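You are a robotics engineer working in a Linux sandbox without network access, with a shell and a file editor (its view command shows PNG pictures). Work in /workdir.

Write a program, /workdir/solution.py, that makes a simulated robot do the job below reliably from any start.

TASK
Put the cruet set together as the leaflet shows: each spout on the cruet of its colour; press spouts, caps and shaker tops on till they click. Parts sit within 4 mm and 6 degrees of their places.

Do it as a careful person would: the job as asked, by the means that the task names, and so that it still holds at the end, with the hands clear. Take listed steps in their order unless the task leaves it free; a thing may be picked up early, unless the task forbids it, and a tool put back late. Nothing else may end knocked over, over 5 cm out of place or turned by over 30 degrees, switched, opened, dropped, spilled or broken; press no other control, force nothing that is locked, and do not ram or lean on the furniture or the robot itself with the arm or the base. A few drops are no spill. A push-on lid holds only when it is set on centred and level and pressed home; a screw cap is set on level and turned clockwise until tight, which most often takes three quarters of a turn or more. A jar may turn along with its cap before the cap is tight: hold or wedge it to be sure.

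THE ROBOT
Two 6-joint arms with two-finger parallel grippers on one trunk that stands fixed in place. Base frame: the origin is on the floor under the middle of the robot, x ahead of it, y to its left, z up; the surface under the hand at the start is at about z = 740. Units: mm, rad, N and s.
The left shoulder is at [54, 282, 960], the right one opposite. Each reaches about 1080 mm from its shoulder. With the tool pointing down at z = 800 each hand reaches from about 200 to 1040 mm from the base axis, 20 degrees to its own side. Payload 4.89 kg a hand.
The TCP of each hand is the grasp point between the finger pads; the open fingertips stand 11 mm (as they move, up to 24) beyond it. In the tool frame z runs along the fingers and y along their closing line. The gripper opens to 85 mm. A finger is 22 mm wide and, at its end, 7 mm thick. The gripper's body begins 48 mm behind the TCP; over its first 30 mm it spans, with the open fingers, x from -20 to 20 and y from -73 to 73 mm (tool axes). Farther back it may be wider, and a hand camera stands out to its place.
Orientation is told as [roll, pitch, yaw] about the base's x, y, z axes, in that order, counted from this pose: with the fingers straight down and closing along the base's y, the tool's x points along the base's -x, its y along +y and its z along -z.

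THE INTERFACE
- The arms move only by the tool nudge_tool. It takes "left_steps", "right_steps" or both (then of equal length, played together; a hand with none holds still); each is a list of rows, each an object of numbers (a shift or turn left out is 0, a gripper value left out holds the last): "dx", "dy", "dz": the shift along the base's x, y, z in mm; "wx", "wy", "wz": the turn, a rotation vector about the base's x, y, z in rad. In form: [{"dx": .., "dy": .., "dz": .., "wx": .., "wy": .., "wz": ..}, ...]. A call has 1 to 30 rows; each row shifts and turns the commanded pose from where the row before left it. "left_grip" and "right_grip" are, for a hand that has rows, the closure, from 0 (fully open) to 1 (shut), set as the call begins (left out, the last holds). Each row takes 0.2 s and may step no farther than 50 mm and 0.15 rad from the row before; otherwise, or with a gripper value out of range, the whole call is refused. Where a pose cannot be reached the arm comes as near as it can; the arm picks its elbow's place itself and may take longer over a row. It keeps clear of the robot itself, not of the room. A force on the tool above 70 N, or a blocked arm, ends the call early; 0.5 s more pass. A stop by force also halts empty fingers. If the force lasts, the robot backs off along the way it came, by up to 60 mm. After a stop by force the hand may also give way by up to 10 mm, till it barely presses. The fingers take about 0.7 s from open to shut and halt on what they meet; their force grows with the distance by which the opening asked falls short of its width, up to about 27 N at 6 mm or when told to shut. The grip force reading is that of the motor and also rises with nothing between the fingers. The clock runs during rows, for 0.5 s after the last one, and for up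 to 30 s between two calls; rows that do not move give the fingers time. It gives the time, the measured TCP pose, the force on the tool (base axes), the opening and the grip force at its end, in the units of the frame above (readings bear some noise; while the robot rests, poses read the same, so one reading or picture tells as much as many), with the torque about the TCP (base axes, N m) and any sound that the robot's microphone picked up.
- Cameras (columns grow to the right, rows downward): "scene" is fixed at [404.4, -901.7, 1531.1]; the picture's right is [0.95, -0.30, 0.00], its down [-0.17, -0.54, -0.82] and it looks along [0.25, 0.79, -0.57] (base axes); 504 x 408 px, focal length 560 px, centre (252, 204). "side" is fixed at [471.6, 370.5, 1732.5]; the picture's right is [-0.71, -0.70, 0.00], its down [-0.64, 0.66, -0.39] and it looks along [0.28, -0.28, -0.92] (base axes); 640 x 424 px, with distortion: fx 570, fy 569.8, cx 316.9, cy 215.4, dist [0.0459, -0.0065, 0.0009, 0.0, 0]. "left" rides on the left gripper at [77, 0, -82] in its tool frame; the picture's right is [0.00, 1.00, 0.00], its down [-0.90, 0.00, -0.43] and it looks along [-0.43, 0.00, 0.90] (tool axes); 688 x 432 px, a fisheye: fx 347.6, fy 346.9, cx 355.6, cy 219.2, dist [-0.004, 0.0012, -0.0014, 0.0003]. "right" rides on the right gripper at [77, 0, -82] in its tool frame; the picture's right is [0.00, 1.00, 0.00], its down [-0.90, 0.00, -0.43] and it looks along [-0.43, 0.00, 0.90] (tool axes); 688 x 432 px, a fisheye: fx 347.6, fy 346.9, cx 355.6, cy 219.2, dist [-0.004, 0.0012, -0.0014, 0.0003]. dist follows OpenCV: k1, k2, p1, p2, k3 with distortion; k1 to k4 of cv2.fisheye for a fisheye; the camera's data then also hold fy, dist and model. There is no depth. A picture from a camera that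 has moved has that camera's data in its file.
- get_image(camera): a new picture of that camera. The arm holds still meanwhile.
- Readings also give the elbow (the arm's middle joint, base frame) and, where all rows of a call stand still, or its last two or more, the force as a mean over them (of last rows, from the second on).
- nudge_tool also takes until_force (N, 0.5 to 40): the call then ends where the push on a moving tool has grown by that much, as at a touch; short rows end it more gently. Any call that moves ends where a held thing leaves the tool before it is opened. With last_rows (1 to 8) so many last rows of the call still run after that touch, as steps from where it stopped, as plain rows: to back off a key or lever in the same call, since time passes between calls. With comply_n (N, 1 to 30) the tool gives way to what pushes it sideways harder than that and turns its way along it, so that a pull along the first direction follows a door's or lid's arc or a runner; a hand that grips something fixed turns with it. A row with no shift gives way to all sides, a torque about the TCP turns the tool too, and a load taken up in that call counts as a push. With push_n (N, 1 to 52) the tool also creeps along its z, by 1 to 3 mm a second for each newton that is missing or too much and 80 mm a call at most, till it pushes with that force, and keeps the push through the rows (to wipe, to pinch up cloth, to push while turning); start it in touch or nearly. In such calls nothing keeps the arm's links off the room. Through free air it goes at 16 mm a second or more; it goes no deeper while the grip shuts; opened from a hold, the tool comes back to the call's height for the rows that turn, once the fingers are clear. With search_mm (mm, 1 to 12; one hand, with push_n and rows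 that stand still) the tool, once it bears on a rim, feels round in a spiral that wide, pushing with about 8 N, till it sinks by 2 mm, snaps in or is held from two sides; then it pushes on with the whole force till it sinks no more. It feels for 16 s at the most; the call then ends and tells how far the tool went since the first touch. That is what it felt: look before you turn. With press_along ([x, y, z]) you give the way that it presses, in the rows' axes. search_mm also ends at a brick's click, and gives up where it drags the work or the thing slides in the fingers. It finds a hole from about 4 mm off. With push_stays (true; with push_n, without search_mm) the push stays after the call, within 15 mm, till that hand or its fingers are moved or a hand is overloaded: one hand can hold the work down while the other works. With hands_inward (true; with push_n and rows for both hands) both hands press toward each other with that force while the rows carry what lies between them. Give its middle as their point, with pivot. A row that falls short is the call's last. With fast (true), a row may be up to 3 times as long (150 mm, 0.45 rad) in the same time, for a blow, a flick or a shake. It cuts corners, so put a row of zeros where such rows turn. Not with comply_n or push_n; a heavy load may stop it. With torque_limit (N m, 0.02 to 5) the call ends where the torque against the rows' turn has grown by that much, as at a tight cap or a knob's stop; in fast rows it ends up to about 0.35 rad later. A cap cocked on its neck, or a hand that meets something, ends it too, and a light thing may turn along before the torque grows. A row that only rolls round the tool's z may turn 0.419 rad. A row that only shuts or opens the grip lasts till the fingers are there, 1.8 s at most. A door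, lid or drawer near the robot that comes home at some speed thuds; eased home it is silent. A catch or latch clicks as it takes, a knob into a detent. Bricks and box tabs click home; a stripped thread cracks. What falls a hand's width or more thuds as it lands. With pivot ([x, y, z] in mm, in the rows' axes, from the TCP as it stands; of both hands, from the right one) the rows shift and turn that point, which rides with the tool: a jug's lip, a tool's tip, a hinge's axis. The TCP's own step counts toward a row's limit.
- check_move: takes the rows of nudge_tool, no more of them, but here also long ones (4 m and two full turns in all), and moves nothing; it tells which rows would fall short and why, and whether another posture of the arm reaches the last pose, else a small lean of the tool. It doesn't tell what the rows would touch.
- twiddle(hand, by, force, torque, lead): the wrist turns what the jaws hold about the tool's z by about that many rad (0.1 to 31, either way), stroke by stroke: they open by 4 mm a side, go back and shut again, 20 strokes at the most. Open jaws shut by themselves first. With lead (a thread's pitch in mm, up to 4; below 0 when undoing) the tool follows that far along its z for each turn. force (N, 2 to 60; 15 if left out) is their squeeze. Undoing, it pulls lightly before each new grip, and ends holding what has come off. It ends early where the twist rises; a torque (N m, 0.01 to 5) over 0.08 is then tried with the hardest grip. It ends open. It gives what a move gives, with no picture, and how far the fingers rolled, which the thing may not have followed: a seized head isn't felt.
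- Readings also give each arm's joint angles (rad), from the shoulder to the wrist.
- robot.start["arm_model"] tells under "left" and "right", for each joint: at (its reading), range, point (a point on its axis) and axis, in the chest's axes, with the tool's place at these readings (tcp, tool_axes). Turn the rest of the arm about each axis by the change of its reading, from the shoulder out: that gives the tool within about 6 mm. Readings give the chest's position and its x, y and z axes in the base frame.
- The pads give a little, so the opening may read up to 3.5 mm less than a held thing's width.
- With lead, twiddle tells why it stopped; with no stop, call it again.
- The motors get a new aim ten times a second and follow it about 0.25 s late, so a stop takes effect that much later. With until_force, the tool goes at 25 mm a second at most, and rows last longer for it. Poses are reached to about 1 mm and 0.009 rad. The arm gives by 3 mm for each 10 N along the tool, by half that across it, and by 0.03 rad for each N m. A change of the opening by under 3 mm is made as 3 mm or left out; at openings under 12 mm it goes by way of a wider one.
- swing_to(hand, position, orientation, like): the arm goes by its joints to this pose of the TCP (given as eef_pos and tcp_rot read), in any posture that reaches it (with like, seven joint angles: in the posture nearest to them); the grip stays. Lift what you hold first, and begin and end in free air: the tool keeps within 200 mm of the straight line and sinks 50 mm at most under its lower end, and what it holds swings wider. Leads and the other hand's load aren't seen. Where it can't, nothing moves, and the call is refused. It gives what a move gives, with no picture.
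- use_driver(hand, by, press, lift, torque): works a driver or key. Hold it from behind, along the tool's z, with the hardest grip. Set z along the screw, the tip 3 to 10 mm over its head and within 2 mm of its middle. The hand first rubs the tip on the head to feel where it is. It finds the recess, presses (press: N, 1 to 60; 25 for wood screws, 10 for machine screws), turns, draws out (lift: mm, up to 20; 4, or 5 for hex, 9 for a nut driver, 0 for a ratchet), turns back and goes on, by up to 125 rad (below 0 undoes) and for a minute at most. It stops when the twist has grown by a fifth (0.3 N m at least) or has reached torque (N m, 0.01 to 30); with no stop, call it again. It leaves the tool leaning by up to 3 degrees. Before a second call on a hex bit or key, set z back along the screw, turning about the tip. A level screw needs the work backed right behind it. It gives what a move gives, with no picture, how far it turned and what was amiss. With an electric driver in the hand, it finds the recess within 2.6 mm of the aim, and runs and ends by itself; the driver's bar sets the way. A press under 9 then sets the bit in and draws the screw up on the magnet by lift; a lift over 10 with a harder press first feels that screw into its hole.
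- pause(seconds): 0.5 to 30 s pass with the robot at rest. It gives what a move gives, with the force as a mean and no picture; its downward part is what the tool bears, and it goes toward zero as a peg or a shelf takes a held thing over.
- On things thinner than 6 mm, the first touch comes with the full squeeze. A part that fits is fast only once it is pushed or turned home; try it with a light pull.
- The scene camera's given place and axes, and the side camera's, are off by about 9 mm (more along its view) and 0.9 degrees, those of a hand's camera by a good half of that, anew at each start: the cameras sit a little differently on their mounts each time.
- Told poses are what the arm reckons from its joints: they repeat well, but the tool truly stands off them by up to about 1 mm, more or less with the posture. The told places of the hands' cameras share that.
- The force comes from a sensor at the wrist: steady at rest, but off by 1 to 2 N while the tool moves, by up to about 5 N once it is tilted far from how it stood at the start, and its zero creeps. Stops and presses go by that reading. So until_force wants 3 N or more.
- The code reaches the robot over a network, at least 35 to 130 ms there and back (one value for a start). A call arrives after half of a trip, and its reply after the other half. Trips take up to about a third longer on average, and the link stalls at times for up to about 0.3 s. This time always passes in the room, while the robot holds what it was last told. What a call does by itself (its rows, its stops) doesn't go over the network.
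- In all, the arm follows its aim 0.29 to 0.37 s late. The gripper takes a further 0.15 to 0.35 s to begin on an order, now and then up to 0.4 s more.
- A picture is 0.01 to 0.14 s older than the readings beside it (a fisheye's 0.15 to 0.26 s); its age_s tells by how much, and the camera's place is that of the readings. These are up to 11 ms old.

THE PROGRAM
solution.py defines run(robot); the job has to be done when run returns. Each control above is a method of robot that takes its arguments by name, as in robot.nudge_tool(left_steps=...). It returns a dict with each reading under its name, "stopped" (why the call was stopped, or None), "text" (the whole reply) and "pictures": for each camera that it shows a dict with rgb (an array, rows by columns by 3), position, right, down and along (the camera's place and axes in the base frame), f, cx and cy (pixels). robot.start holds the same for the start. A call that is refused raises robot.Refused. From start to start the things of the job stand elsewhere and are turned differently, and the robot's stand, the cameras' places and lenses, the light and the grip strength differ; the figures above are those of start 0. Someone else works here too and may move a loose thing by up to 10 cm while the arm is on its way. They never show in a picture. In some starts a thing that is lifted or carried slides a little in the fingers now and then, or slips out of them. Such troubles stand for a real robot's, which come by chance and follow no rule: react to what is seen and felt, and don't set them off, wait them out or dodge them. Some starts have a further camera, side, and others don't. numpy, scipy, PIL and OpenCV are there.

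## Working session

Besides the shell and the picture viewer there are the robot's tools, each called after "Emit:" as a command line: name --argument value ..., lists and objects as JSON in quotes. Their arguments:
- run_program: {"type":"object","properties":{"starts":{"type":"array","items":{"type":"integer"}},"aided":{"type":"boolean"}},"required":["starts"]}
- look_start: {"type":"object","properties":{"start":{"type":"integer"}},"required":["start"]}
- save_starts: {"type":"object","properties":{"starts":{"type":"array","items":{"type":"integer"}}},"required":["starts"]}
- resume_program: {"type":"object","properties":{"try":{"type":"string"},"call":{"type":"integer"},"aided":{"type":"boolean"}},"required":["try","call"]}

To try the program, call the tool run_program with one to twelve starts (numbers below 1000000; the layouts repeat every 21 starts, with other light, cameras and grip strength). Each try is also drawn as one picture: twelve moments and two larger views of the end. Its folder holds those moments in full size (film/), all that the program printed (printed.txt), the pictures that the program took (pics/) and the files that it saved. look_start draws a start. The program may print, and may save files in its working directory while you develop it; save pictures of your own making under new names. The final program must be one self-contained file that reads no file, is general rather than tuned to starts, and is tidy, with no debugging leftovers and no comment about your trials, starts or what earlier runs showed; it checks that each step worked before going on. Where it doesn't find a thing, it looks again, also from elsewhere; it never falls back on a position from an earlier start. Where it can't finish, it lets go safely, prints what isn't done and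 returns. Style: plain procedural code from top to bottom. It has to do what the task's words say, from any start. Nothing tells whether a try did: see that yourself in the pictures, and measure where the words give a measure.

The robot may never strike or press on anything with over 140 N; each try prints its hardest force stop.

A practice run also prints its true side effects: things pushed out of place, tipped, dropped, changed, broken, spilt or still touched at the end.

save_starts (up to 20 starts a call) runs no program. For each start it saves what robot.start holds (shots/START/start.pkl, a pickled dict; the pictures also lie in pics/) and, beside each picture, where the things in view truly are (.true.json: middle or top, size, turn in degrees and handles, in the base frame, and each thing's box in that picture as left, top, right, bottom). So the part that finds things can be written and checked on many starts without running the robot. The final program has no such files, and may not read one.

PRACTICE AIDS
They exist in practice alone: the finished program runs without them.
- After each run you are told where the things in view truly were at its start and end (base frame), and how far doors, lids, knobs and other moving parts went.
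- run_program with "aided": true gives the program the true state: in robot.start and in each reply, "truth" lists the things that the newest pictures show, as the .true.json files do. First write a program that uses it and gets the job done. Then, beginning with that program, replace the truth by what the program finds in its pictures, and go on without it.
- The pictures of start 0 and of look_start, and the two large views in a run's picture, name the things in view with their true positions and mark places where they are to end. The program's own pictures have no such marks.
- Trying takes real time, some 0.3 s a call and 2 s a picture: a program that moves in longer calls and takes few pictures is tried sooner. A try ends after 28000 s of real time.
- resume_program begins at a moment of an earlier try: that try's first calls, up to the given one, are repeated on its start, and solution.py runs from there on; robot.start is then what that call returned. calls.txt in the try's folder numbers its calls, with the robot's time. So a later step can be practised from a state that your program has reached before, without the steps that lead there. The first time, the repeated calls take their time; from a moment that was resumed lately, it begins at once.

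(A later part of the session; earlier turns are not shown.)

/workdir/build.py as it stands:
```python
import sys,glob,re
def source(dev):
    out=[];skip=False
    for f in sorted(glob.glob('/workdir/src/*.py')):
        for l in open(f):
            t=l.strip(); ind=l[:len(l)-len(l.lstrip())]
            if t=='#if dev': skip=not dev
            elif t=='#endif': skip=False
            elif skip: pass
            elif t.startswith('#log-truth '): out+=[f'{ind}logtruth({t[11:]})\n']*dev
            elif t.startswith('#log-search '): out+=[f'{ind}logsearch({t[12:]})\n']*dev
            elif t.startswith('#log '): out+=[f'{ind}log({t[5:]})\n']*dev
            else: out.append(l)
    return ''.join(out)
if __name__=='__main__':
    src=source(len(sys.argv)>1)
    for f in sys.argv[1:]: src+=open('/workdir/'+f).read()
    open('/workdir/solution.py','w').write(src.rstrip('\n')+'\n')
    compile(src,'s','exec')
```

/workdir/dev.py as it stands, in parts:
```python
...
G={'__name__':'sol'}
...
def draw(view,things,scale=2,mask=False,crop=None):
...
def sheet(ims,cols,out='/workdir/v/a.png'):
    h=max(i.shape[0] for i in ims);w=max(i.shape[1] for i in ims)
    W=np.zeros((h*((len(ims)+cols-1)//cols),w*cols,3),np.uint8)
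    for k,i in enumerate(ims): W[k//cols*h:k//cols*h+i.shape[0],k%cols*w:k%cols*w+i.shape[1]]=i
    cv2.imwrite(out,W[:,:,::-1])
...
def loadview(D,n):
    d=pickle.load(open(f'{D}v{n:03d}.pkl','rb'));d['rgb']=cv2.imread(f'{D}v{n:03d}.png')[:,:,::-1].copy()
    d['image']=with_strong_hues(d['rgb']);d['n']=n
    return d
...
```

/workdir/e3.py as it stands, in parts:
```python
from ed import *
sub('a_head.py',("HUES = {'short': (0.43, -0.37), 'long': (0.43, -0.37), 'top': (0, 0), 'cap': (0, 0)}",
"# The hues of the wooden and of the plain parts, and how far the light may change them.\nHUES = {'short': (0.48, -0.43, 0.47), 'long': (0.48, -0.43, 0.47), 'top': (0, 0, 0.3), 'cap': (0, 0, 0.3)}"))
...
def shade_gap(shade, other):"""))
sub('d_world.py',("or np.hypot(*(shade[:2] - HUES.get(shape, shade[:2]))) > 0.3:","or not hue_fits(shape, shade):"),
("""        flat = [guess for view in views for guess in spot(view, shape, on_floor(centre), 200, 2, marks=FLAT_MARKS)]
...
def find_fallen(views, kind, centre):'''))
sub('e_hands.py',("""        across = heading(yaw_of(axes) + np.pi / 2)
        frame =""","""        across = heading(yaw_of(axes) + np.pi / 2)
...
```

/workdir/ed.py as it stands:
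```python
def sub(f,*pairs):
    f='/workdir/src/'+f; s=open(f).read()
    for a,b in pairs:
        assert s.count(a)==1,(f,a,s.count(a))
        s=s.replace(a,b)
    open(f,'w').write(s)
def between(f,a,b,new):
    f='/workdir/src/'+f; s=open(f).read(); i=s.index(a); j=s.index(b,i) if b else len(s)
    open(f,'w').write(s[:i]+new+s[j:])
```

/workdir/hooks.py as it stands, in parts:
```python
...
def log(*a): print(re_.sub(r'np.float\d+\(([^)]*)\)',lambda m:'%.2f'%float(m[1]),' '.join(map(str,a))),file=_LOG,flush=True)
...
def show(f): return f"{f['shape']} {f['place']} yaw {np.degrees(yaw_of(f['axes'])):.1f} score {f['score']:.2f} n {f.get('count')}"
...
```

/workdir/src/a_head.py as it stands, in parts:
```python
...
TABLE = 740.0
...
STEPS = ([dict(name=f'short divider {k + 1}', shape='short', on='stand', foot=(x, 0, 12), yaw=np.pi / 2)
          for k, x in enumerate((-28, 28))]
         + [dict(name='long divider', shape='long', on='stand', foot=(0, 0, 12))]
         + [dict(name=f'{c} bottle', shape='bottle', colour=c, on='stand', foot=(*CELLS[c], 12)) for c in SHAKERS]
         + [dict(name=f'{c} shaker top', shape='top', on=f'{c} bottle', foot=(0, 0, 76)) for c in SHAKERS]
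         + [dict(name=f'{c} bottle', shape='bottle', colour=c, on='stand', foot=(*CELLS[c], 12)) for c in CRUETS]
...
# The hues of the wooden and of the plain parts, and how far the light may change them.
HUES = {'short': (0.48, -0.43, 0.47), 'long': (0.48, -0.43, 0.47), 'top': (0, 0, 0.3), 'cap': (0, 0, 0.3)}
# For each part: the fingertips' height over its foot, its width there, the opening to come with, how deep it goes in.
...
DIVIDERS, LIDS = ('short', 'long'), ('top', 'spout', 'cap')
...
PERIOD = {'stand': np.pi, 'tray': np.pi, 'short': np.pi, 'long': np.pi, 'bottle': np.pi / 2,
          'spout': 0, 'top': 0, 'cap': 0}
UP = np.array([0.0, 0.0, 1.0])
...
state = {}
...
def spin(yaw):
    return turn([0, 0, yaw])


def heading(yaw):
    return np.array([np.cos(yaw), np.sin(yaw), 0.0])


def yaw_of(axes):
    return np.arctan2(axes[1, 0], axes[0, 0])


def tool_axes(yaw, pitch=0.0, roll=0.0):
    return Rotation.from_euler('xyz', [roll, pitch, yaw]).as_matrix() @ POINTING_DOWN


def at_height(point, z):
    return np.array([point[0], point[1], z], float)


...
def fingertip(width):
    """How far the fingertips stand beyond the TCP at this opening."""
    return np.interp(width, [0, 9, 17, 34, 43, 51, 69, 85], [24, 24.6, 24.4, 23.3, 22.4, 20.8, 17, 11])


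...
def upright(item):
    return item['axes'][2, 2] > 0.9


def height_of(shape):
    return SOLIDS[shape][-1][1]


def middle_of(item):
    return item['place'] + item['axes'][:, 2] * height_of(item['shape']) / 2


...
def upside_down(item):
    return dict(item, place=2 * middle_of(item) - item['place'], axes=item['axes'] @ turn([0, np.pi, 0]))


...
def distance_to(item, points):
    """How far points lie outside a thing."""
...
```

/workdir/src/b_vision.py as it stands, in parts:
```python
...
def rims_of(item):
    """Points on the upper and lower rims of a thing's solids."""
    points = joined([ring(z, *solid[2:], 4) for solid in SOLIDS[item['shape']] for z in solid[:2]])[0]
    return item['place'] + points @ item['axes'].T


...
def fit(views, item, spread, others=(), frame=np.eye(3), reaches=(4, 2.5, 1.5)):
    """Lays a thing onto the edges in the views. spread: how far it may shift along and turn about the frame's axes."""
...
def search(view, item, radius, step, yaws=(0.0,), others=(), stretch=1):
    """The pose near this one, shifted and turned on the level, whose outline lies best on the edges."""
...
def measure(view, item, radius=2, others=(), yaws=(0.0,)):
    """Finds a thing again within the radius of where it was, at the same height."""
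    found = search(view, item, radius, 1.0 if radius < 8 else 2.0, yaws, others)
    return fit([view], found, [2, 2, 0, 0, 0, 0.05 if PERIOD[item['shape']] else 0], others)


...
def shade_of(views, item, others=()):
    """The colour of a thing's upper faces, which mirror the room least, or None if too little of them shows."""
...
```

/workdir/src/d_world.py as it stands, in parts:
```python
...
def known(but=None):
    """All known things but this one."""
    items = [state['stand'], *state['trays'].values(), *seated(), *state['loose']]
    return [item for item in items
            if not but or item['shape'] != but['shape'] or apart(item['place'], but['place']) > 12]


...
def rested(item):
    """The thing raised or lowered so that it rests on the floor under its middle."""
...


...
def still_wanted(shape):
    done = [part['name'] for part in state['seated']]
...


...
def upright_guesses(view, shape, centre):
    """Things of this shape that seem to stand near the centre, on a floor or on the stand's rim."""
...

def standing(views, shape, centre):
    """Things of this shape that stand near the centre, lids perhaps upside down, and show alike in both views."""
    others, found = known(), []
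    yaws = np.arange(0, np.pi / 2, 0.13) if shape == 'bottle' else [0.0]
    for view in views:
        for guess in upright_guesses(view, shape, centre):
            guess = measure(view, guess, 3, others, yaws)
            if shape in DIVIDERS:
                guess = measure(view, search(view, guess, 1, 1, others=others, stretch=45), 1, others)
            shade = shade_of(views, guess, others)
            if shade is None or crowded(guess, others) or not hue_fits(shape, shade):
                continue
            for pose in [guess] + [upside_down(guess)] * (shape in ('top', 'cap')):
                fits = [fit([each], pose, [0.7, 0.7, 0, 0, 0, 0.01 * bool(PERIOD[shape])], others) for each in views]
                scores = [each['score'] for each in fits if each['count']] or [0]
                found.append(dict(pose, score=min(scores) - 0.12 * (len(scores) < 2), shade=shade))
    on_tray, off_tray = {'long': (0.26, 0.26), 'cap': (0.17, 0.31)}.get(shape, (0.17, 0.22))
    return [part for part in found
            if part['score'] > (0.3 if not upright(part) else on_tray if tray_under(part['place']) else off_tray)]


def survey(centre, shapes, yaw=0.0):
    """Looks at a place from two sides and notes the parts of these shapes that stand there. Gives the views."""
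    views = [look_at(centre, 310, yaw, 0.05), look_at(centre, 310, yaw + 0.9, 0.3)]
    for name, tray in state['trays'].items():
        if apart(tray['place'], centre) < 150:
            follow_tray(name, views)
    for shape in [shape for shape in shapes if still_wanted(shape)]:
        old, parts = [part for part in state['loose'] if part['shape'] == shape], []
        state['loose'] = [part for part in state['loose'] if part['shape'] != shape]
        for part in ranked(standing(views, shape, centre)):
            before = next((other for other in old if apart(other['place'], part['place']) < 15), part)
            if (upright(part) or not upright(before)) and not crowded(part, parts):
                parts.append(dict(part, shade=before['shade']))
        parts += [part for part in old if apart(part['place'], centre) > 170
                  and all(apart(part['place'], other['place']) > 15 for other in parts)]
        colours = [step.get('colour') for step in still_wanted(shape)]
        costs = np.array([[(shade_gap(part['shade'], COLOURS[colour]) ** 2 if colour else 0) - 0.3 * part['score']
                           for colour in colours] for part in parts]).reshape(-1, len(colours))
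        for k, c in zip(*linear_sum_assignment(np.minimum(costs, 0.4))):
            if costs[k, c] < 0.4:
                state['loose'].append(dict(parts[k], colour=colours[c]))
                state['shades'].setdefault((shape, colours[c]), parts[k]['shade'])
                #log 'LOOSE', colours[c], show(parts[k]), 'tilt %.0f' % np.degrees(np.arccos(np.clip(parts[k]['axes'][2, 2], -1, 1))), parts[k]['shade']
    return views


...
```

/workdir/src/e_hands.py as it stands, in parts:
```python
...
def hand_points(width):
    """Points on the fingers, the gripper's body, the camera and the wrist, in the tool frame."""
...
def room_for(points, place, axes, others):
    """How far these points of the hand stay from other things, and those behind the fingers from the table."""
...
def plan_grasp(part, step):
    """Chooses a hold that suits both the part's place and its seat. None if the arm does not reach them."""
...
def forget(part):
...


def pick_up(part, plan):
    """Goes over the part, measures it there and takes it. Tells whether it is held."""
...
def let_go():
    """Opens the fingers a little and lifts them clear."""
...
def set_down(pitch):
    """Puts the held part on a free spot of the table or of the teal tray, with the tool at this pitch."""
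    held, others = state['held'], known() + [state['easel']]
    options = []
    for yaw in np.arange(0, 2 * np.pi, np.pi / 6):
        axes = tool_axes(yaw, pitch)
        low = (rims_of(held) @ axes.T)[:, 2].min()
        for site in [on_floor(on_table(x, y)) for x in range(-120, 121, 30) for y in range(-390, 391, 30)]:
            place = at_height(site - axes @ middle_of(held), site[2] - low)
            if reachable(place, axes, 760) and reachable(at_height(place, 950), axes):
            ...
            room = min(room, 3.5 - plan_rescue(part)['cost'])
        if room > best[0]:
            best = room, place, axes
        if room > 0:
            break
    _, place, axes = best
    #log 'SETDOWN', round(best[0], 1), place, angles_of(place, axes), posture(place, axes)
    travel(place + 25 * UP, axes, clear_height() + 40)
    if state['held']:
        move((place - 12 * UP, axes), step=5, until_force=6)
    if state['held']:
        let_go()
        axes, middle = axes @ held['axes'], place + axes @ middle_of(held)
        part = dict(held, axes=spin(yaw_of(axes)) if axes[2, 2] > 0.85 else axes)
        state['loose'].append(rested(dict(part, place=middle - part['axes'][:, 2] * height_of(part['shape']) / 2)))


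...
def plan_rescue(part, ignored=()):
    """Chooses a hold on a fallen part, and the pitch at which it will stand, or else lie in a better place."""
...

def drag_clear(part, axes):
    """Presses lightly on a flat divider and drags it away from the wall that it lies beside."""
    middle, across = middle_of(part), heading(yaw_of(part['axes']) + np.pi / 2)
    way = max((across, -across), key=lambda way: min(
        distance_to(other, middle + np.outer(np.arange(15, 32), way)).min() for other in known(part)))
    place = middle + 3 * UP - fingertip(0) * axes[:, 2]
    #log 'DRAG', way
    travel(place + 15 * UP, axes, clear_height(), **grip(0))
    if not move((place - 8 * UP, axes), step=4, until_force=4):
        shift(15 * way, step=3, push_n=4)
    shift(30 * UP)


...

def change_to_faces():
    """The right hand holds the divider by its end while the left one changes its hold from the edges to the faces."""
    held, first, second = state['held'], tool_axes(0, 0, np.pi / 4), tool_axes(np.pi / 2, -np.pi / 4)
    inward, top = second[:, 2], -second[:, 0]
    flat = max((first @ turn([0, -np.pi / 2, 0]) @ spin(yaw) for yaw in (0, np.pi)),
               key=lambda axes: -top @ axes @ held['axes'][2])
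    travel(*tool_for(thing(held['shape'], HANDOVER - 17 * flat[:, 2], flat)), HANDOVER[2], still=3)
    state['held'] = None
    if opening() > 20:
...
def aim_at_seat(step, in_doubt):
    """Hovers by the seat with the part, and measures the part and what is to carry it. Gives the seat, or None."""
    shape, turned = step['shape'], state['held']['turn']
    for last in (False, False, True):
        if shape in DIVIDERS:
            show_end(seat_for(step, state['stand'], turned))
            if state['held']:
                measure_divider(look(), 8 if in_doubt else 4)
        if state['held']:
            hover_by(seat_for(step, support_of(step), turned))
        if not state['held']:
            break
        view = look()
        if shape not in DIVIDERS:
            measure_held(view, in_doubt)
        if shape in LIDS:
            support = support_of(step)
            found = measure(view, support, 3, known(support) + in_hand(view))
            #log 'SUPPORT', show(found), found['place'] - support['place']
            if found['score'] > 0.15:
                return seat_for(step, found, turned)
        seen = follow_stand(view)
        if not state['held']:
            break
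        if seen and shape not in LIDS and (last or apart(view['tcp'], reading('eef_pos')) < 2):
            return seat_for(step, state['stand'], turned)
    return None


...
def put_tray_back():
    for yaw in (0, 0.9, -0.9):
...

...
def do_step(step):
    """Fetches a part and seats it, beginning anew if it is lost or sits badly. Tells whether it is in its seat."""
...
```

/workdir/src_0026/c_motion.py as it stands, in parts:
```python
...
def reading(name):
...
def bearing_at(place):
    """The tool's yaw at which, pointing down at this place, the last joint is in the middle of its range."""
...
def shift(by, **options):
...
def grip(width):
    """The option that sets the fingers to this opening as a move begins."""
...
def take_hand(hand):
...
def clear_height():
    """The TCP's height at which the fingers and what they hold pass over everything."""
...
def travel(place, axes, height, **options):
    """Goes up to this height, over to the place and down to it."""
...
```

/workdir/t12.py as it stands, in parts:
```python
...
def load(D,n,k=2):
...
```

```bash
cd /workdir; cat t22.py dev.py | head -120; grep -n "DROP\|LOOSE\|SURVEYED\|=====\|RESCUE\|FALLEN\|VIEW 2[0-3]" runs/029_start89/log.txt | head -80
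```

```text
from dev import *
D='/workdir/runs/028_start89/'
views=[loadview(D,20),loadview(D,21)]; state.update(views[1]['state'])
for p in state['loose']:
    print(p['shape'],p['place'],[round(fit([v],p,[.7,.7,0,0,0,.01*bool(PERIOD[p['shape']])],known(p))['score'],2) for v in views],[round(measure(v,p,2,known(p))['score'],2) for v in views])
D='/workdir/runs/028_start87/'
views=[loadview(D,20),loadview(D,21)]; state.update(views[1]['state'])
centre=np.array([482,660,740.]); shade=state['shades']['short',None]
print(patches(views,'short',shade,centre)[:5])
print([g['place'] for view in views for g in spot(view,'short',on_floor(centre),200,2,marks=FLAT_MARKS)])
print(lying_at(views,'short',shade,np.array([481,676,776.])))
print(lying_at(views,'short',shade,np.array([481,690,770.])))
import glob,pickle,json,os,numpy as np,cv2
from build import source as _src
def source(): return _src(True)
def log(*a): print(*a)
G={'__name__':'sol'}
G['log']=lambda *a: VERB[0] and print(*a)
VERB=[True]
G['logsearch']=G['logtruth']=lambda *a: None
G['show']=lambda f: f"{f['shape']} {f['place']} yaw {np.degrees(G['yaw_of'](f['axes'])):.1f} score {f['score']:.2f} n {f.get('count')}"
exec(compile(source(),'sol','exec'),G)
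globals().update({k:v for k,v in G.items() if not k.startswith('__')})
state['mount']=np.zeros(6)
def oldview(f):
    p=pickle.load(open(f,'rb'));l=p['last']
    return make_view({k:v for k,v in p.items() if k not in('last','reply')},l['left_eef_pos'],l['left_gripper_width'])
def draw(view,things,scale=2,mask=False,crop=None):
    im=cv2.resize(view['rgb'],None,fx=scale,fy=scale,interpolation=cv2.INTER_CUBIC)
    if mask:
        m=cv2.resize(clear_mask(view),None,fx=scale,fy=scale)>.5
        cs,_=cv2.findContours(m.astype(np.uint8),cv2.RETR_LIST,cv2.CHAIN_APPROX_NONE);cv2.drawContours(im,cs,-1,(0,255,0),1)
    for t in things:
        pts,_=outline(view,t,t.get('others',()))
        for u in project(view,t['place']+pts@t['axes'].T): cv2.circle(im,tuple(np.round(((u+.5)*scale-.5)*16).astype(int)),14,(255,0,255),-1,cv2.LINE_AA,4)
    if crop is not None:
        c=np.round(project(view,crop[0])*scale).astype(int);h=crop[1]*scale
        im=cv2.getRectSubPix(im,(2*h,2*h),(float(c[0]),float(c[1])))
    return im
def sheet(ims,cols,out='/workdir/v/a.png'):
    h=max(i.shape[0] for i in ims);w=max(i.shape[1] for i in ims)
    W=np.zeros((h*((len(ims)+cols-1)//cols),w*cols,3),np.uint8)
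    for k,i in enumerate(ims): W[k//cols*h:k//cols*h+i.shape[0],k%cols*w:k%cols*w+i.shape[1]]=i
    cv2.imwrite(out,W[:,:,::-1])
def lastrun(start=None): return sorted(glob.glob('/workdir/runs/*_start'+('*' if start is None else str(start))))[-1]+'/'
def loadview(D,n):
    d=pickle.load(open(f'{D}v{n:03d}.pkl','rb'));d['rgb']=cv2.imread(f'{D}v{n:03d}.png')[:,:,::-1].copy()
    d['image']=with_strong_hues(d['rgb']);d['n']=n
    return d
np.set_printoptions(precision=2,suppress=True,linewidth=170)

def shot(k,cam):
    s=pickle.load(open(f'/workdir/shots/{k}/start.pkl','rb'))
    return make_view(s['pictures'][cam],s[cam+'_eef_pos'],85.2)
SH={'stand':'stand','short':'short','long':'long','spout cap':'cap','spout':'spout','cruet':'bottle','shaker':'bottle'}
def shape_of(name): return [v for k,v in SH.items() if k in name][0]
def truths(k):
    T={}
    for f in glob.glob(f'/workdir/shots/{k}/pics/*.true.json'):
        for t in json.load(open(f))['things']: T[(t['name'],tuple(t['centre']))]=thing(shape_of(t['name']),[*t['centre'][:2],t['foot_top_z'][0]],spin(np.radians(t['yaw'])),name=t['name'])
    return list(T.values())
24:LOOSE red bottle [682.76  48.78 744.39] yaw 45.2 score 0.43 n 246 tilt 0 [ 0.86 -0.04 -0.11]
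25:LOOSE white bottle [620.31 -16.34 744.39] yaw 51.4 score 0.39 n 241 tilt 0 [-0.01 -0.    0.82]
26:LOOSE yellow bottle [ 625.9  -120.83  744.39] yaw 45.3 score 0.38 n 259 tilt 0 [ 0.19 -1.2   0.28]
27:LOOSE blue bottle [682.66 -64.37 744.39] yaw 45.5 score 0.36 n 241 tilt 0 [-0.46  0.52  0.  ]
28:LOOSE brown bottle [739.26  -8.21 744.39] yaw 45.1 score 0.31 n 261 tilt 0 [ 0.38 -0.2  -0.59]
29:LOOSE black bottle [569.13 -64.32 744.39] yaw 45.7 score 0.31 n 262 tilt 0 [-0.02  0.07 -0.77]
30:LOOSE yellow spout [516.43 -26.65 744.39] yaw 0.0 score 0.33 n 162 tilt 0 [ 0.15 -1.16  0.49]
31:LOOSE red spout [554.62 105.01 744.39] yaw 0.0 score 0.30 n 161 tilt 0 [ 1.05 -0.05  0.24]
32:LOOSE brown spout [465.5   28.64 744.39] yaw 0.0 score 0.28 n 164 tilt 0 [ 0.41 -0.29 -0.2 ]
33:LOOSE blue spout [613.53 128.64 744.39] yaw 0.0 score 0.21 n 163 tilt 0 [-0.34  0.38  0.53]
39:LOOSE None long [1101.08  320.74  744.39] yaw 47.4 score 0.45 n 221 tilt 0 [ 0.23 -0.13 -0.54]
40:LOOSE None short [1060.57  358.16  744.39] yaw 47.1 score 0.44 n 198 tilt 0 [ 0.22 -0.11 -0.25]
41:LOOSE None short [1020.02  395.46  744.39] yaw 47.2 score 0.42 n 196 tilt 0 [ 0.26 -0.16 -0.  ]
42:LOOSE None top [1006.14  462.93  744.39] yaw 0.0 score 0.44 n 144 tilt 0 [-0.01  0.01  0.85]
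43:LOOSE None top [951.35 403.95 744.39] yaw 0.0 score 0.34 n 142 tilt 0 [-0.03  0.04  0.69]
44:LOOSE None cap [890.19 413.74 744.39] yaw 0.0 score 0.47 n 56 tilt 0 [-0.01  0.01  0.8 ]
45:LOOSE None cap [991.7  524.09 744.39] yaw 0.0 score 0.45 n 65 tilt 0 [-0.02  0.02  0.79]
46:LOOSE None cap [957.4  487.52 744.39] yaw 0.0 score 0.38 n 65 tilt 0 [-0.01  0.01  0.8 ]
47:LOOSE None cap [924.35 450.39 744.39] yaw 0.0 score 0.35 n 65 tilt 0 [-0.01  0.01  0.8 ]
55:===== short divider 1
67:DROP 0.05 [919.1 469.  892.1]
73:LOOSE None long [1003.23  411.87  744.39] yaw 47.3 score 0.45 n 203 tilt 0 [ 0.23 -0.13 -0.54]
74:LOOSE None short [914.65 454.94 744.39] yaw 47.6 score 0.41 n 188 tilt 0 [ 0.26 -0.19  0.2 ]
75:LOOSE None short [962.71 449.1  744.39] yaw 47.4 score 0.38 n 190 tilt 0 [ 0.22 -0.11 -0.25]
76:LOOSE None top [907.85 554.1  744.39] yaw 0.0 score 0.38 n 144 tilt 0 [-0.01  0.01  0.85]
77:LOOSE None top [853.63 494.88 744.39] yaw 0.0 score 0.33 n 143 tilt 0 [-0.03  0.04  0.69]
78:LOOSE None cap [859.31 578.3  744.39] yaw 0.0 score 0.35 n 65 tilt 0 [-0.01  0.01  0.8 ]
79:LOOSE None cap [791.87 504.58 744.39] yaw 0.0 score 0.35 n 65 tilt 0 [-0.01  0.01  0.8 ]
80:LOOSE None cap [825.51 541.34 744.39] yaw 0.0 score 0.26 n 65 tilt 0 [-0.01  0.01  0.8 ]
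81:LOOSE None cap [893.05 614.78 744.39] yaw 0.0 score 0.45 n 65 tilt 0 [-0.02  0.02  0.79]
82:SURVEYED [905.33 389.32 740.  ] []
105:===== short divider 2
117:DROP 0.21 [931.5 392.4 891.5]
119:  #68 VIEW 20
121:  #70 VIEW 21
122:LOOSE None short [984.29 391.23 744.39] yaw 47.3 score 0.26 n 196 tilt 0 [ 0.17 -0.08  0.2 ]
123:LOOSE None top [853.69 494.92 744.39] yaw 0.0 score 0.33 n 144 tilt 0 [-0.03  0.04  0.69]
124:LOOSE None top [907.85 554.1  744.39] yaw 0.0 score 0.38 n 144 tilt 0 [-0.01  0.01  0.85]
125:LOOSE None cap [791.98 504.48 744.39] yaw 0.0 score 0.24 n 65 tilt 0 [-0.01  0.01  0.8 ]
126:LOOSE None cap [859.31 578.3  744.39] yaw 0.0 score 0.35 n 65 tilt 0 [-0.01  0.01  0.8 ]
127:LOOSE None cap [825.51 541.34 744.39] yaw 0.0 score 0.26 n 65 tilt 0 [-0.01  0.01  0.8 ]
128:LOOSE None cap [893.05 614.78 744.39] yaw 0.0 score 0.45 n 65 tilt 0 [-0.02  0.02  0.79]
129:SURVEYED [893.59 325.36 740.  ] [('short divide', [925.0, 380.0, 765.0], 4)]
132:  #72 VIEW 22
139:  #78 VIEW 23
859:===== end
```

```bash
cd /workdir; cat > t26.py <<'E'
from dev import *
D='/workdir/runs/029_start89/'
views=[loadview(D,20),loadview(D,21)]; state.update(views[1]['state'])
for p in state['loose']:
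    print(p['shape'],p['place'],[round(fit([v],p,[.7,.7,0,0,0,.01*bool(PERIOD[p['shape']])],known(p))['score'],2) for v in views],[round(measure(v,p,2,known(p))['score'],2) for v in views])
L=[p for p in state['loose'] if p['shape']=='long']
sheet([draw(v,L,3,crop=(np.array([960,400,760.]),130)) for v in views],2)
centre=np.array([893.59,325.36,740.])
state['loose']=[p for p in state['loose'] if p['shape']!='long']
for v in views:
    for g in upright_guesses(v,'long',centre):
        g2=measure(v,g,3,known()); g2=measure(v,search(v,g2,1,1,others=known(),stretch=45),1,known())
        print(g['place'],G['show'](g2),shade_of(views,g2,known()))
print([(G['show'](p)) for p in standing(views,'long',centre)])
E
python3 t26.py
```

```text
bottle [682.76  48.78 744.39] [0.44, 0.0] [0.44, 0.0]
bottle [620.31 -16.34 744.39] [0.0, 0.0] [0.0, 0.0]
bottle [ 625.9  -120.83  744.39] [0.0, 0.0] [0.0, 0.0]
bottle [682.66 -64.37 744.39] [0.0, 0.0] [0.0, 0.0]
bottle [739.26  -8.21 744.39] [0.32, 0.57] [0.32, 0.57]
bottle [569.13 -64.32 744.39] [0.0, 0.0] [0.0, 0.0]
spout [516.43 -26.65 744.39] [0.0, 0.0] [0.0, 0.0]
spout [554.62 105.01 744.39] [0.0, 0.0] [0.0, 0.0]
spout [465.5   28.64 744.39] [0.0, 0.0] [0.0, 0.0]
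spout [613.53 128.64 744.39] [0.28, 0.0] [0.28, 0.0]
long [1003.23  411.87  744.39] [0.43, 0.47] [0.43, 0.47]
top [907.85 554.1  744.39] [0.5, 0.0] [0.5, 0.0]
top [853.63 494.88 744.39] [0.33, 0.37] [0.33, 0.38]
cap [859.31 578.3  744.39] [0.41, 0.35] [0.41, 0.35]
cap [791.87 504.58 744.39] [0.0, 0.36] [0.0, 0.36]
cap [825.51 541.34 744.39] [0.4, 0.37] [0.4, 0.38]
cap [893.05 614.78 744.39] [0.43, 0.21] [0.43, 0.15]
[842.59 374.86 740.39] long [867.11 353.   740.39] yaw 137.5 score 0.12 n 260 [ 0.21 -0.22 -0.79]
[988.53 396.82 744.39] long [1003.34  411.95  744.39] yaw 47.4 score 0.43 n 282 [ 0.13 -0.04  0.24]
[694.09 145.36 740.39] long [716.01 119.1  740.39] yaw 134.9 score 0.14 n 261 [-0.1  -0.09 -0.62]
[990.01 410.12 744.39] long [989.32 405.57 744.39] yaw 47.4 score 0.22 n 280 [ 0.24 -0.12 -0.78]
[893.59 328.36 740.39] long [858.3  361.08 740.39] yaw 137.4 score 0.12 n 260 [ 0.22 -0.25 -0.83]
[936.81 402.74 744.39] long [941.6  407.   744.39] yaw 47.1 score 0.16 n 273 [ 0.1  -0.04 -0.17]
[842.59 371.86 740.39] long [818.63 395.47 740.39] yaw 137.4 score 0.20 n 268 [ 0.23 -0.32 -0.8 ]
[990.21 406.7  744.39] long [991.89 408.09 744.39] yaw 47.4 score 0.27 n 265 [ 0.24 -0.15 -0.76]
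[793.09 418.36 740.39] long [817.93 396.11 740.39] yaw 137.4 score 0.20 n 268 [ 0.25 -0.3  -0.8 ]
[893.59 325.36 740.39] long [860.6  356.95 740.39] yaw 137.5 score 0.13 n 260 [ 0.23 -0.27 -0.81]
[1022.59  125.86  740.39] long [999.83  86.78 740.39] yaw 58.9 score 0.11 n 286 [ 0.15 -0.16 -0.55]
[851.59 248.86 740.39] long [851.66 248.36 740.39] yaw 164.3 score 0.12 n 268 [ 0.17 -0.2  -0.15]
[]
```

View /workdir/v/a.png

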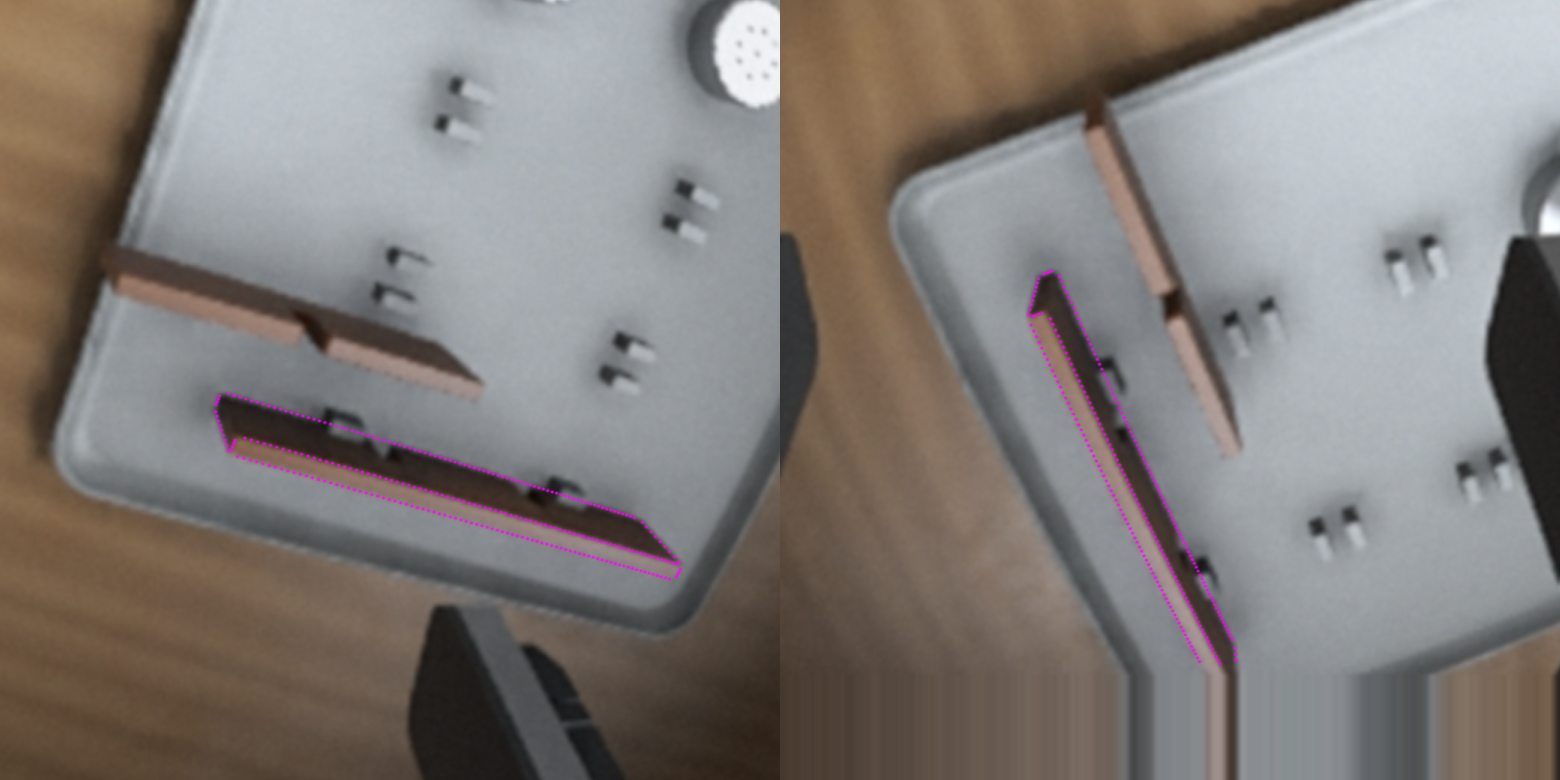

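```bash
cd /workdir; cat ed.py; grep -n "DROP\|SURVEYED\|=====\|RESCUE\|FALLEN\|SLIDE\|TRAY\|SETDOWN" runs/029_start91/log.txt | head -50; grep -n "VIEW" runs/029_start91/log.txt | tail -3
```

```text
def sub(f,*pairs):
    f='/workdir/src/'+f; s=open(f).read()
    for a,b in pairs:
        assert s.count(a)==1,(f,a,s.count(a))
        s=s.replace(a,b)
    open(f,'w').write(s)
def between(f,a,b,new):
    f='/workdir/src/'+f; s=open(f).read(); i=s.index(a); j=s.index(b,i) if b else len(s)
    open(f,'w').write(s[:i]+new+s[j:])
23:TRAY teal tray [572.73 -30.72 739.84] yaw 46.5 score 0.50 n 479 [2.79 0.03 0.  ]
38:TRAY grey tray [1009.63  378.37  739.84] yaw 54.6 score 0.53 n 480 [-0.31  0.32  0.  ]
48:SLIDE 110 [43.23 45.95 54.46 50.19 40.05 29.93 28.39 34.71 20.79 22.32 20.47 11.03 20.05 18.88]
55:===== short divider 1
67:DROP 0.1 [905.1 413.  891.7]
72:TRAY grey tray [918.22 444.16 739.84] yaw 54.5 score 0.60 n 340 [ 1.55 -0.2   0.  ]
99:FALLEN short [907.26 402.66 745.24] yaw 52.0 score 0.47 n 490 -> ('short [906.52 402.23 746.38] yaw 51.9 score 0.45 n 731', 'middle', array([919.1 , 392.45, 752.32]), 'tilt 70')
100:SURVEYED [870.53 332.81 740.  ] [('short divide', [919.0, 393.0, 753.0], 70)]
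109:SETDOWN 6.7 [598.33 159.49 785.3 ] [ 0.    0.   -0.52] (487.66, -0.30, -0.22, 1027.30)
114:RESCUE (array([931.52, 408.31, 767.75]), array([0.  , 0.01, 0.91]), {'pitch': 0.0, 'width': 33.95, 'wide': 53.95, 'room': -0.21, 'cost': 3.82})
119:TRAY grey tray [917.95 443.65 739.84] yaw 54.4 score 0.54 n 387 [-0.27 -0.51  0.  ]
146:FALLEN short [906.08 402.56 748.14] yaw 52.0 score 0.48 n 491 -> ('short [906.67 402.25 746.47] yaw 51.9 score 0.48 n 732', 'middle', array([919.34, 392.37, 752.02]), 'tilt 71')
147:SURVEYED [906.52 402.23 746.38] [('short divide', [919.0, 393.0, 753.0], 70)]
148:RESCUE (array([931.74, 408.2 , 767.71]), array([0.  , 0.01, 0.91]), {'pitch': 0.0, 'width': 34.10, 'wide': 54.10, 'room': 4.34, 'cost': 1.25})
165:SETDOWN 3.0 [642.33 200.31 785.24] [0. 0. 0.] (512.39, 0.14, -0.14, 1027.24)
192:===== short divider 2
204:DROP -0.19 [642.8 200.1 891.6]
217:SURVEYED [688.85 187.46 740.  ] [('short divide', [649.0, 200.0, 757.0], 0)]
240:===== long divider
252:DROP -0.04 [1000.   374.3  894.3]
257:TRAY grey tray [918.15 443.94 739.84] yaw 54.4 score 0.44 n 618 [0.2  0.29 0.  ]
282:FALLEN long [1013.03  355.59  756.43] yaw 74.4 score 0.32 n 502 -> ('long [1012.92  355.92  756.97] yaw 74.7 score 0.32 n 1005', 'middle', array([1029.22,  351.56,  754.93]), 'tilt 97')
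283:SURVEYED [950.39 314.48 740.  ] [('long divider', [1029.0, 352.0, 756.0], 95)]
284:RESCUE False
289:TRAY grey tray [918.56 443.71 739.84] yaw 54.3 score 0.44 n 374 [ 0.42 -0.23  0.  ]
416:FALLEN long [1014.3   355.25  754.32] yaw 74.9 score 0.28 n 625 -> ('long [1012.98  355.87  756.76] yaw 74.3 score 0.35 n 1010', 'middle', array([1029.25,  351.36,  754.81]), 'tilt 97')
417:SURVEYED [1012.92  355.92  756.97] [('long divider', [1029.0, 352.0, 756.0], 95)]
418:RESCUE False
423:TRAY grey tray [918.23 443.41 739.84] yaw 54.4 score 0.45 n 389 [-0.34 -0.29  0.  ]
448:FALLEN long [1013.17  355.34  756.24] yaw 74.5 score 0.36 n 561 -> ('long [1012.99  355.79  756.83] yaw 74.3 score 0.33 n 999', 'middle', array([1029.26,  351.29,  754.8 ]), 'tilt 97')
449:SURVEYED [1012.98  355.87  756.76] [('long divider', [1029.0, 352.0, 756.0], 95)]
450:RESCUE False
455:TRAY grey tray [917.76 443.44 739.84] yaw 54.4 score 0.42 n 431 [-0.46  0.02  0.  ]
582:FALLEN long [1013.03  355.25  756.35] yaw 74.5 score 0.28 n 712 -> ('long [1012.81  355.91  757.08] yaw 74.3 score 0.32 n 1003', 'middle', array([1029.07,  351.42,  755.01]), 'tilt 97')
583:SURVEYED [1012.99  355.79  756.83] [('long divider', [1029.0, 352.0, 756.0], 95)]
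584:RESCUE False
589:TRAY grey tray [917.95 445.15 739.84] yaw 54.5 score 0.39 n 373 [0.18 1.71 0.  ]
716:FALLEN long [1012.72  355.68  751.02] yaw 73.7 score 0.30 n 609 -> ('long [1012.77  355.78  756.79] yaw 74.4 score 0.33 n 1002', 'middle', array([1029.04,  351.3 ,  754.75]), 'tilt 97')
717:SURVEYED [1012.81  355.91  757.08] [('long divider', [1029.0, 352.0, 756.0], 95)]
718:RESCUE False
723:TRAY grey tray [918.26 443.69 739.84] yaw 54.3 score 0.45 n 375 [ 0.31 -1.45  0.  ]
748:FALLEN long [1013.64  355.36  755.58] yaw 74.5 score 0.31 n 624 -> ('long [1012.97  355.92  756.69] yaw 74.3 score 0.31 n 1002', 'middle', array([1029.24,  351.43,  754.7 ]), 'tilt 97')
749:SURVEYED [1012.77  355.78  756.79] [('long divider', [1029.0, 352.0, 756.0], 95)]
750:RESCUE False
755:TRAY grey tray [918.46 443.49 739.84] yaw 54.4 score 0.43 n 389 [ 0.2 -0.2  0. ]
780:FALLEN long [1014.43  355.12  753.98] yaw 74.9 score 0.32 n 558 -> ('long [1012.74  355.92  757.23] yaw 74.3 score 0.33 n 1009', 'middle', array([1029.01,  351.43,  755.15]), 'tilt 97')
781:SURVEYED [1012.97  355.92  756.69] [('long divider', [1029.0, 352.0, 756.0], 95)]
782:RESCUE False
787:TRAY grey tray [918.01 443.39 739.84] yaw 54.4 score 0.40 n 433 [-0.45 -0.11  0.  ]
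812:FALLEN long [1012.74  355.25  756.72] yaw 74.4 score 0.31 n 712 -> ('long [1012.9   355.86  756.75] yaw 74.3 score 0.33 n 997', 'middle', array([1029.17,  351.37,  754.7 ]), 'tilt 97')
803:  #218 VIEW 74
805:  #220 VIEW 75
818:  #222 VIEW 76
```

```bash
cd /workdir; cp -r src src_0029; python3 - <<'E'
from ed import *
sub('a_head.py',("HUES = {'short': (0.48, -0.43, 0.47), 'long': (0.48, -0.43, 0.47),","HUES = {'short': (0.48, -0.43, 0.52), 'long': (0.48, -0.43, 0.52),"))
sub('d_world.py',
("""def standing(views, shape, centre):
    \"\"\"Things of this shape that stand near the centre, lids perhaps upside down, and show alike in both views.\"\"\"
    others, found = known(), []
""","""def score_in(views, part, others):
    \"\"\"How well a part, as it stands, shows in each of two views.\"\"\"
    fits = [fit([view], part, [0.7, 0.7, 0, 0, 0, 0.01 * bool(PERIOD[part['shape']])], others) for view in views]
    scores = [each['score'] for each in fits if each['count']] or [0]
    return min(scores) - 0.12 * (len(scores) < 2)


def standing(views, shape, centre, old):
    \"\"\"Things of this shape that stand near the centre, lids perhaps upside down, and show alike in both views.\"\"\"
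    others = known()
    found = [dict(part, score=score_in(views, part, others)) for part in old if upright(part)]
"""),
("""            for pose in [guess] + [upside_down(guess)] * (shape in ('top', 'cap')):
                fits = [fit([each], pose, [0.7, 0.7, 0, 0, 0, 0.01 * bool(PERIOD[shape])], others) for each in views]
                scores = [each['score'] for each in fits if each['count']] or [0]
                found.append(dict(pose, score=min(scores) - 0.12 * (len(scores) < 2), shade=shade))
""","""            found += [dict(pose, score=score_in(views, pose, others), shade=shade)
                      for pose in [guess] + [upside_down(guess)] * (shape in ('top', 'cap'))]
"""),
("standing(views, shape, centre)):","standing(views, shape, centre, old)):"))
between('e_hands.py','def drag_clear(','def change_to_faces','''def drag(part, axes, by):
    """Presses lightly on a fallen part with shut fingers and drags it along."""
    place = at_height(middle_of(part), rims_of(part)[:, 2].max()) - fingertip(0) * axes[:, 2]
    #log 'DRAG', by
    if travel(place + 15 * UP, axes, clear_height(), **grip(0)) and not shift(-30 * UP, step=4, until_force=4):
        shift(by, step=3, push_n=4)
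    shift(30 * UP)


def make_room(part, plan):
    """Drags a fallen part within reach or away from a wall, or sets a part beside it aside. Tells whether it tried."""
    middle, movable = middle_of(part), [other for other in state['loose'] if upright(other)]
    free = plan_rescue(part, movable)
    if free['cost'] == np.inf:
        drag(part, tool_axes(bearing_at(middle), -0.45), -50 * heading(bearing_at(middle)))
    elif free['cost'] + 1.5 < plan['cost']:
        points = hand_points(free['wide'])
        other = min(movable, key=lambda other: room_for(points, free['place'], free['axes'], [other]))
        hold = plan_grasp(other, dict(still_wanted(other['shape'])[0], on='stand', foot=(0, 0, 100)))
        #log 'ASIDE', show(other), hold
        if not hold:
            return False
        if pick_up(other, hold):
            set_down(hold['pitch'])
    elif part['shape'] in DIVIDERS and state['searches'] % 3:
        across = heading(yaw_of(part['axes']) + np.pi / 2)
        drag(part, plan['axes'], 15 * max((across, -across), key=lambda way: min(
            distance_to(other, middle + np.outer(np.arange(15, 32), way)).min() for other in known(part))))
    else:
        return False
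    return True


''')
sub('e_hands.py',("""            if state['held']:
                set_down(plan['pitch'])
            continue
        let_go()""","""            if state['held']:
                set_down(plan['pitch'])
                if step['shape'] in DIVIDERS and state['loose']:
                    forget(state['loose'][-1])
            continue
        let_go()"""))
E
sed -n 240,258p runs/029_start91/log.txt | cut -c1-220; sed -n 112,122p runs/029_start89/log.txt | cut -c1-220; grep -n "" runs/029_start91/calls.txt | sed -n 128,140p | cut -c1-200;  grep -n "" runs/029_start89/calls.txt | sed -n 64,72p | cut -c1-200
```

```text
===== long divider
PLAN {'yaw': 3.14, 'pitch': 0.3, 'along': 0, 'turn': 0.00, 'cost': 1.84}
  #132 t=262.1 n=16 d=[133.4 253.7 -18.8] {'left_grip': 0.74} p=[963.0,402.6,826.3] F=[-1.2,-0.2,0.3] w=22.0 
  #133 VIEW 35
PICK long [1006.98  379.71  743.84] yaw 54.3 score 0.46 n 160 [-0.28  0.57  0.  ]
  #134 t=263.9 n=5 d=[ 40.  -28.7 -13.9]  p=[1002.1,374.2,812.9] F=[-0.9,-0.3,-0.2] w=22.0 
  #135 t=265.6 n=5 d=[  0.4  -0.2 -21.3] {'until_force': 8} p=[1002.8,373.6,791.4] F=[-0.9,-0.4,0.9] w=22.0 
  #136 t=267.0 n=1 d=[0. 0. 0.] {'left_grip': 1.0} p=[1002.9,373.6,791.5] F=[-1.0,0.0,0.6] w=6.0 
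  #137 t=268.3 n=3 d=[ 0.  0. 14.]  p=[1002.6,373.5,805.3] F=[-1.0,-0.4,-0.7] w=6.0 
  #138 t=269.6 n=3 d=[-3.   0.1 88.3]  p=[1000.0,374.3,894.3] F=[-1.5,-0.2,0.0] w=6.0 
  #139 t=271.0 n=4 d=[-29.7 -35.7   0. ] {'left_grip': 0.84} p=[970.2,338.2,893.6] F=[-0.3,-0.4,-0.1] w=14.0 heard: thud
  #140 t=272.3 n=3 d=[0. 0. 0.]  p=[970.2,338.3,893.8] F=[-0.7,0.3,0.2] w=14.0 
DROP -0.04 [1000.   374.3  894.3]
  #141 t=274.9 n=10 d=[-35.5 -13.7  59.5] {'left_grip': 0.0} p=[934.8,324.1,953.0] F=[-0.4,0.0,0.4] w=84.8 
  #142 VIEW 36
  #143 t=277.9 n=11 d=[-71.6 -16.4  -4.4] {'left_grip': 0.0} p=[862.9,308.6,948.0] F=[0.6,0.0,0.5] w=84.8 
  #144 VIEW 37
TRAY grey tray [918.15 443.94 739.84] yaw 54.4 score 0.44 n 618 [0.2  0.29 0.  ]
LOOSE None top [895.35 508.45 743.84] yaw 0.0 score 0.42 n 145 tilt 0 [0.   0.   0.95]
  #62 t=117.9 n=1 d=[0. 0. 0.] {'left_grip': 1.0} p=[963.3,448.8,790.0] F=[0.0,0.4,0.4] w=6.1 
  #63 t=119.2 n=3 d=[ 0.  0. 14.]  p=[963.4,448.6,804.5] F=[-0.3,0.4,-0.1] w=6.1 
  #64 t=120.8 n=4 d=[-31.9 -56.6  87.8]  p=[931.5,392.4,891.5] F=[-0.4,0.2,0.2] w=6.1 
  #65 t=122.4 n=4 d=[-22.7 -40.3   0. ] {'left_grip': 0.84} p=[908.6,352.3,891.2] F=[0.3,0.5,0.7] w=14.1 heard: thud
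  #66 t=123.8 n=3 d=[0. 0. 0.]  p=[908.7,352.2,891.3] F=[0.3,0.2,0.4] w=14.1 
DROP 0.21 [931.5 392.4 891.5]
  #67 t=127.4 n=14 d=[-22.5 -23.   61.6] {'left_grip': 0.0} p=[886.7,328.9,953.8] F=[0.4,0.2,0.1] w=84.8 
  #68 VIEW 20
  #69 t=130.5 n=11 d=[-15.4  21.1  -4.9] {'left_grip': 0.0} p=[871.4,349.5,948.7] F=[0.5,0.3,0.7] w=84.8 
  #70 VIEW 21
LOOSE None short [984.29 391.23 744.39] yaw 47.3 score 0.26 n 196 tilt 0 [ 0.17 -0.08  0.2 ]
128:128 255.0 s nudge_tool
129:129 256.2 s nudge_tool
130:130 258.1 s nudge_tool
131:131 258.1 s get_image
132:132 262.1 s nudge_tool
133:133 262.1 s get_image
134:134 263.9 s nudge_tool
135:135 265.6 s nudge_tool
136:136 267.0 s nudge_tool
137:137 268.3 s nudge_tool
138:138 269.6 s nudge_tool
139:139 271.0 s nudge_tool
140:140 272.3 s nudge_tool
64:64 120.8 s nudge_tool
65:65 122.4 s nudge_tool
66:66 123.8 s nudge_tool
67:67 127.4 s nudge_tool
68:68 127.5 s get_image
69:69 130.5 s nudge_tool
70:70 130.5 s get_image
71:71 140.1 s nudge_tool
72:72 140.2 s get_image
```

```bash
cd /workdir; python3 - <<'E'
from ed import *
sub('e_hands.py',("""            if state['held']:
                set_down(plan['pitch'])
                if step['shape'] in DIVIDERS and state['loose']:
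                    forget(state['loose'][-1])
            continue
""","""            laid = state['held'] and set_down(plan['pitch'])
            if laid and step['shape'] in DIVIDERS:
                forget(laid)
            continue
"""),
("""    if state['held']:
        let_go()
        axes, middle = axes @ held['axes'], place + axes @ middle_of(held)
        part = dict(held, axes=spin(yaw_of(axes)) if axes[2, 2] > 0.85 else axes)
        state['loose'].append(rested(dict(part, place=middle - part['axes'][:, 2] * height_of(part['shape']) / 2)))
""","""    if not state['held']:
        return None
    let_go()
    axes, middle = axes @ held['axes'], place + axes @ middle_of(held)
    part = dict(held, axes=spin(yaw_of(axes)) if axes[2, 2] > 0.85 else axes)
    state['loose'].append(rested(dict(part, place=middle - part['axes'][:, 2] * height_of(part['shape']) / 2)))
    return state['loose'][-1]
"""),
('"""Puts the held part on a free spot of the table or of the teal tray, with the tool at this pitch."""',
 '"""Puts the held part on a free spot of the table or the teal tray, with the tool at this pitch, and gives it."""'))
E
cat > exp8.py <<'E'

CASES=[('/workdir/runs/029_start91/v036.pkl',2),('/workdir/runs/029_start89/v020.pkl',1)]
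def run(robot):
    state.update(robot=robot,reply=robot.start)
    snaps=[(_pk.load(open(p,'rb')),k) for p,k in CASES]
    d,k=min(snaps,key=lambda s:np.linalg.norm(s[0]['tcp']-robot.start['left_eef_pos']))
    state.update(d['state']); take_hand('left'); state['searches']=1
    state['last seen']=at_height(reading('eef_pos'),TABLE)
    for step in STEPS[k:3]:
        log('=====',step['name'])
        if not do_step(step): log('FAILED',step['name'])
    put_tray_back(); print([p['name'] for p in state['seated']])
E
python3 build.py hooks.py exp8.py; awk 'length>120' src/*.py | grep -v '#log'
```

```text
(no output)
```

Emit:
resume_program --try "029_start91" --call 140 --aided true

```text
start 91: the program ran to its end; ended at 513 s after 95 calls; force stops 0; side effects: none; picture: runs/030_start91/film.png
truly, at the start (base frame, mm): marble cruet stand middle [805.0, 136.0, 763.0], turned -151.0 degrees; short divider middle [1010.0, 379.0, 761.0], turned -125.0 degrees; short divider middle [1055.0, 348.0, 761.0], turned -125.0 degrees; long divider middle [1100.0, 316.0, 761.0], turned -125.0 degrees; brown soy cruet middle [700.0, -39.0, 788.0], turned -133.0 degrees; blue vinegar cruet middle [645.0, -97.0, 788.0], turned -133.0 degrees; yellow patis cruet middle [590.0, -156.0, 788.0], turned -133.0 degrees; red ketchup cruet middle [642.0, 16.0, 788.0], turned -133.0 degrees; square salt shaker middle [587.0, -42.0, 788.0], turned -133.0 degrees; square pepper shaker middle [532.0, -101.0, 788.0], turned -133.0 degrees; brown cruet spout middle [491.0, 8.0, 760.0], turned -133.0 degrees; white spout cap middle [964.0, 502.0, 752.0], turned -125.0 degrees; blue cruet spout middle [570.0, 93.0, 760.0], turned -133.0 degrees; white spout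 cap middle [936.0, 462.0, 752.0], turned -125.0 degrees; yellow cruet spout middle [472.0, -80.0, 760.0], turned 58.0 degrees; white spout cap middle [907.0, 421.0, 752.0], turned -125.0 degrees
truly, at the end (base frame, mm): marble cruet stand middle [805.0, 136.0, 763.0], turned -151.0 degrees; short divider middle [830.0, 149.0, 769.0], turned 119.0 degrees; short divider middle [780.0, 123.0, 769.0], turned 119.0 degrees; long divider middle [805.0, 136.0, 769.0], turned -151.0 degrees; brown soy cruet middle [700.0, -39.0, 788.0], turned -133.0 degrees; blue vinegar cruet middle [645.0, -97.0, 788.0], turned -133.0 degrees; yellow patis cruet middle [590.0, -156.0, 788.0], turned -133.0 degrees; red ketchup cruet middle [642.0, 16.0, 788.0], turned -133.0 degrees; square salt shaker middle [587.0, -42.0, 788.0], turned -133.0 degrees; square pepper shaker middle [532.0, -101.0, 788.0], turned -133.0 degrees; brown cruet spout middle [491.0, 8.0, 760.0], turned -133.0 degrees; white spout cap middle [926.0, 490.0, 752.0], turned -135.0 degrees; blue cruet spout middle [570.0, 93.0, 760.0], turned -133.0 degrees; white spout cap middle [890.0, 454.0, 752.0], turned -135.0 degrees; yellow cruet spout middle [472.0, -80.0, 760.0], turned 58.0 degrees; white spout cap middle [855.0, 419.0, 752.0], turned -135.0 degrees
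['short divider 1', 'short divider 2', 'long divider']
```

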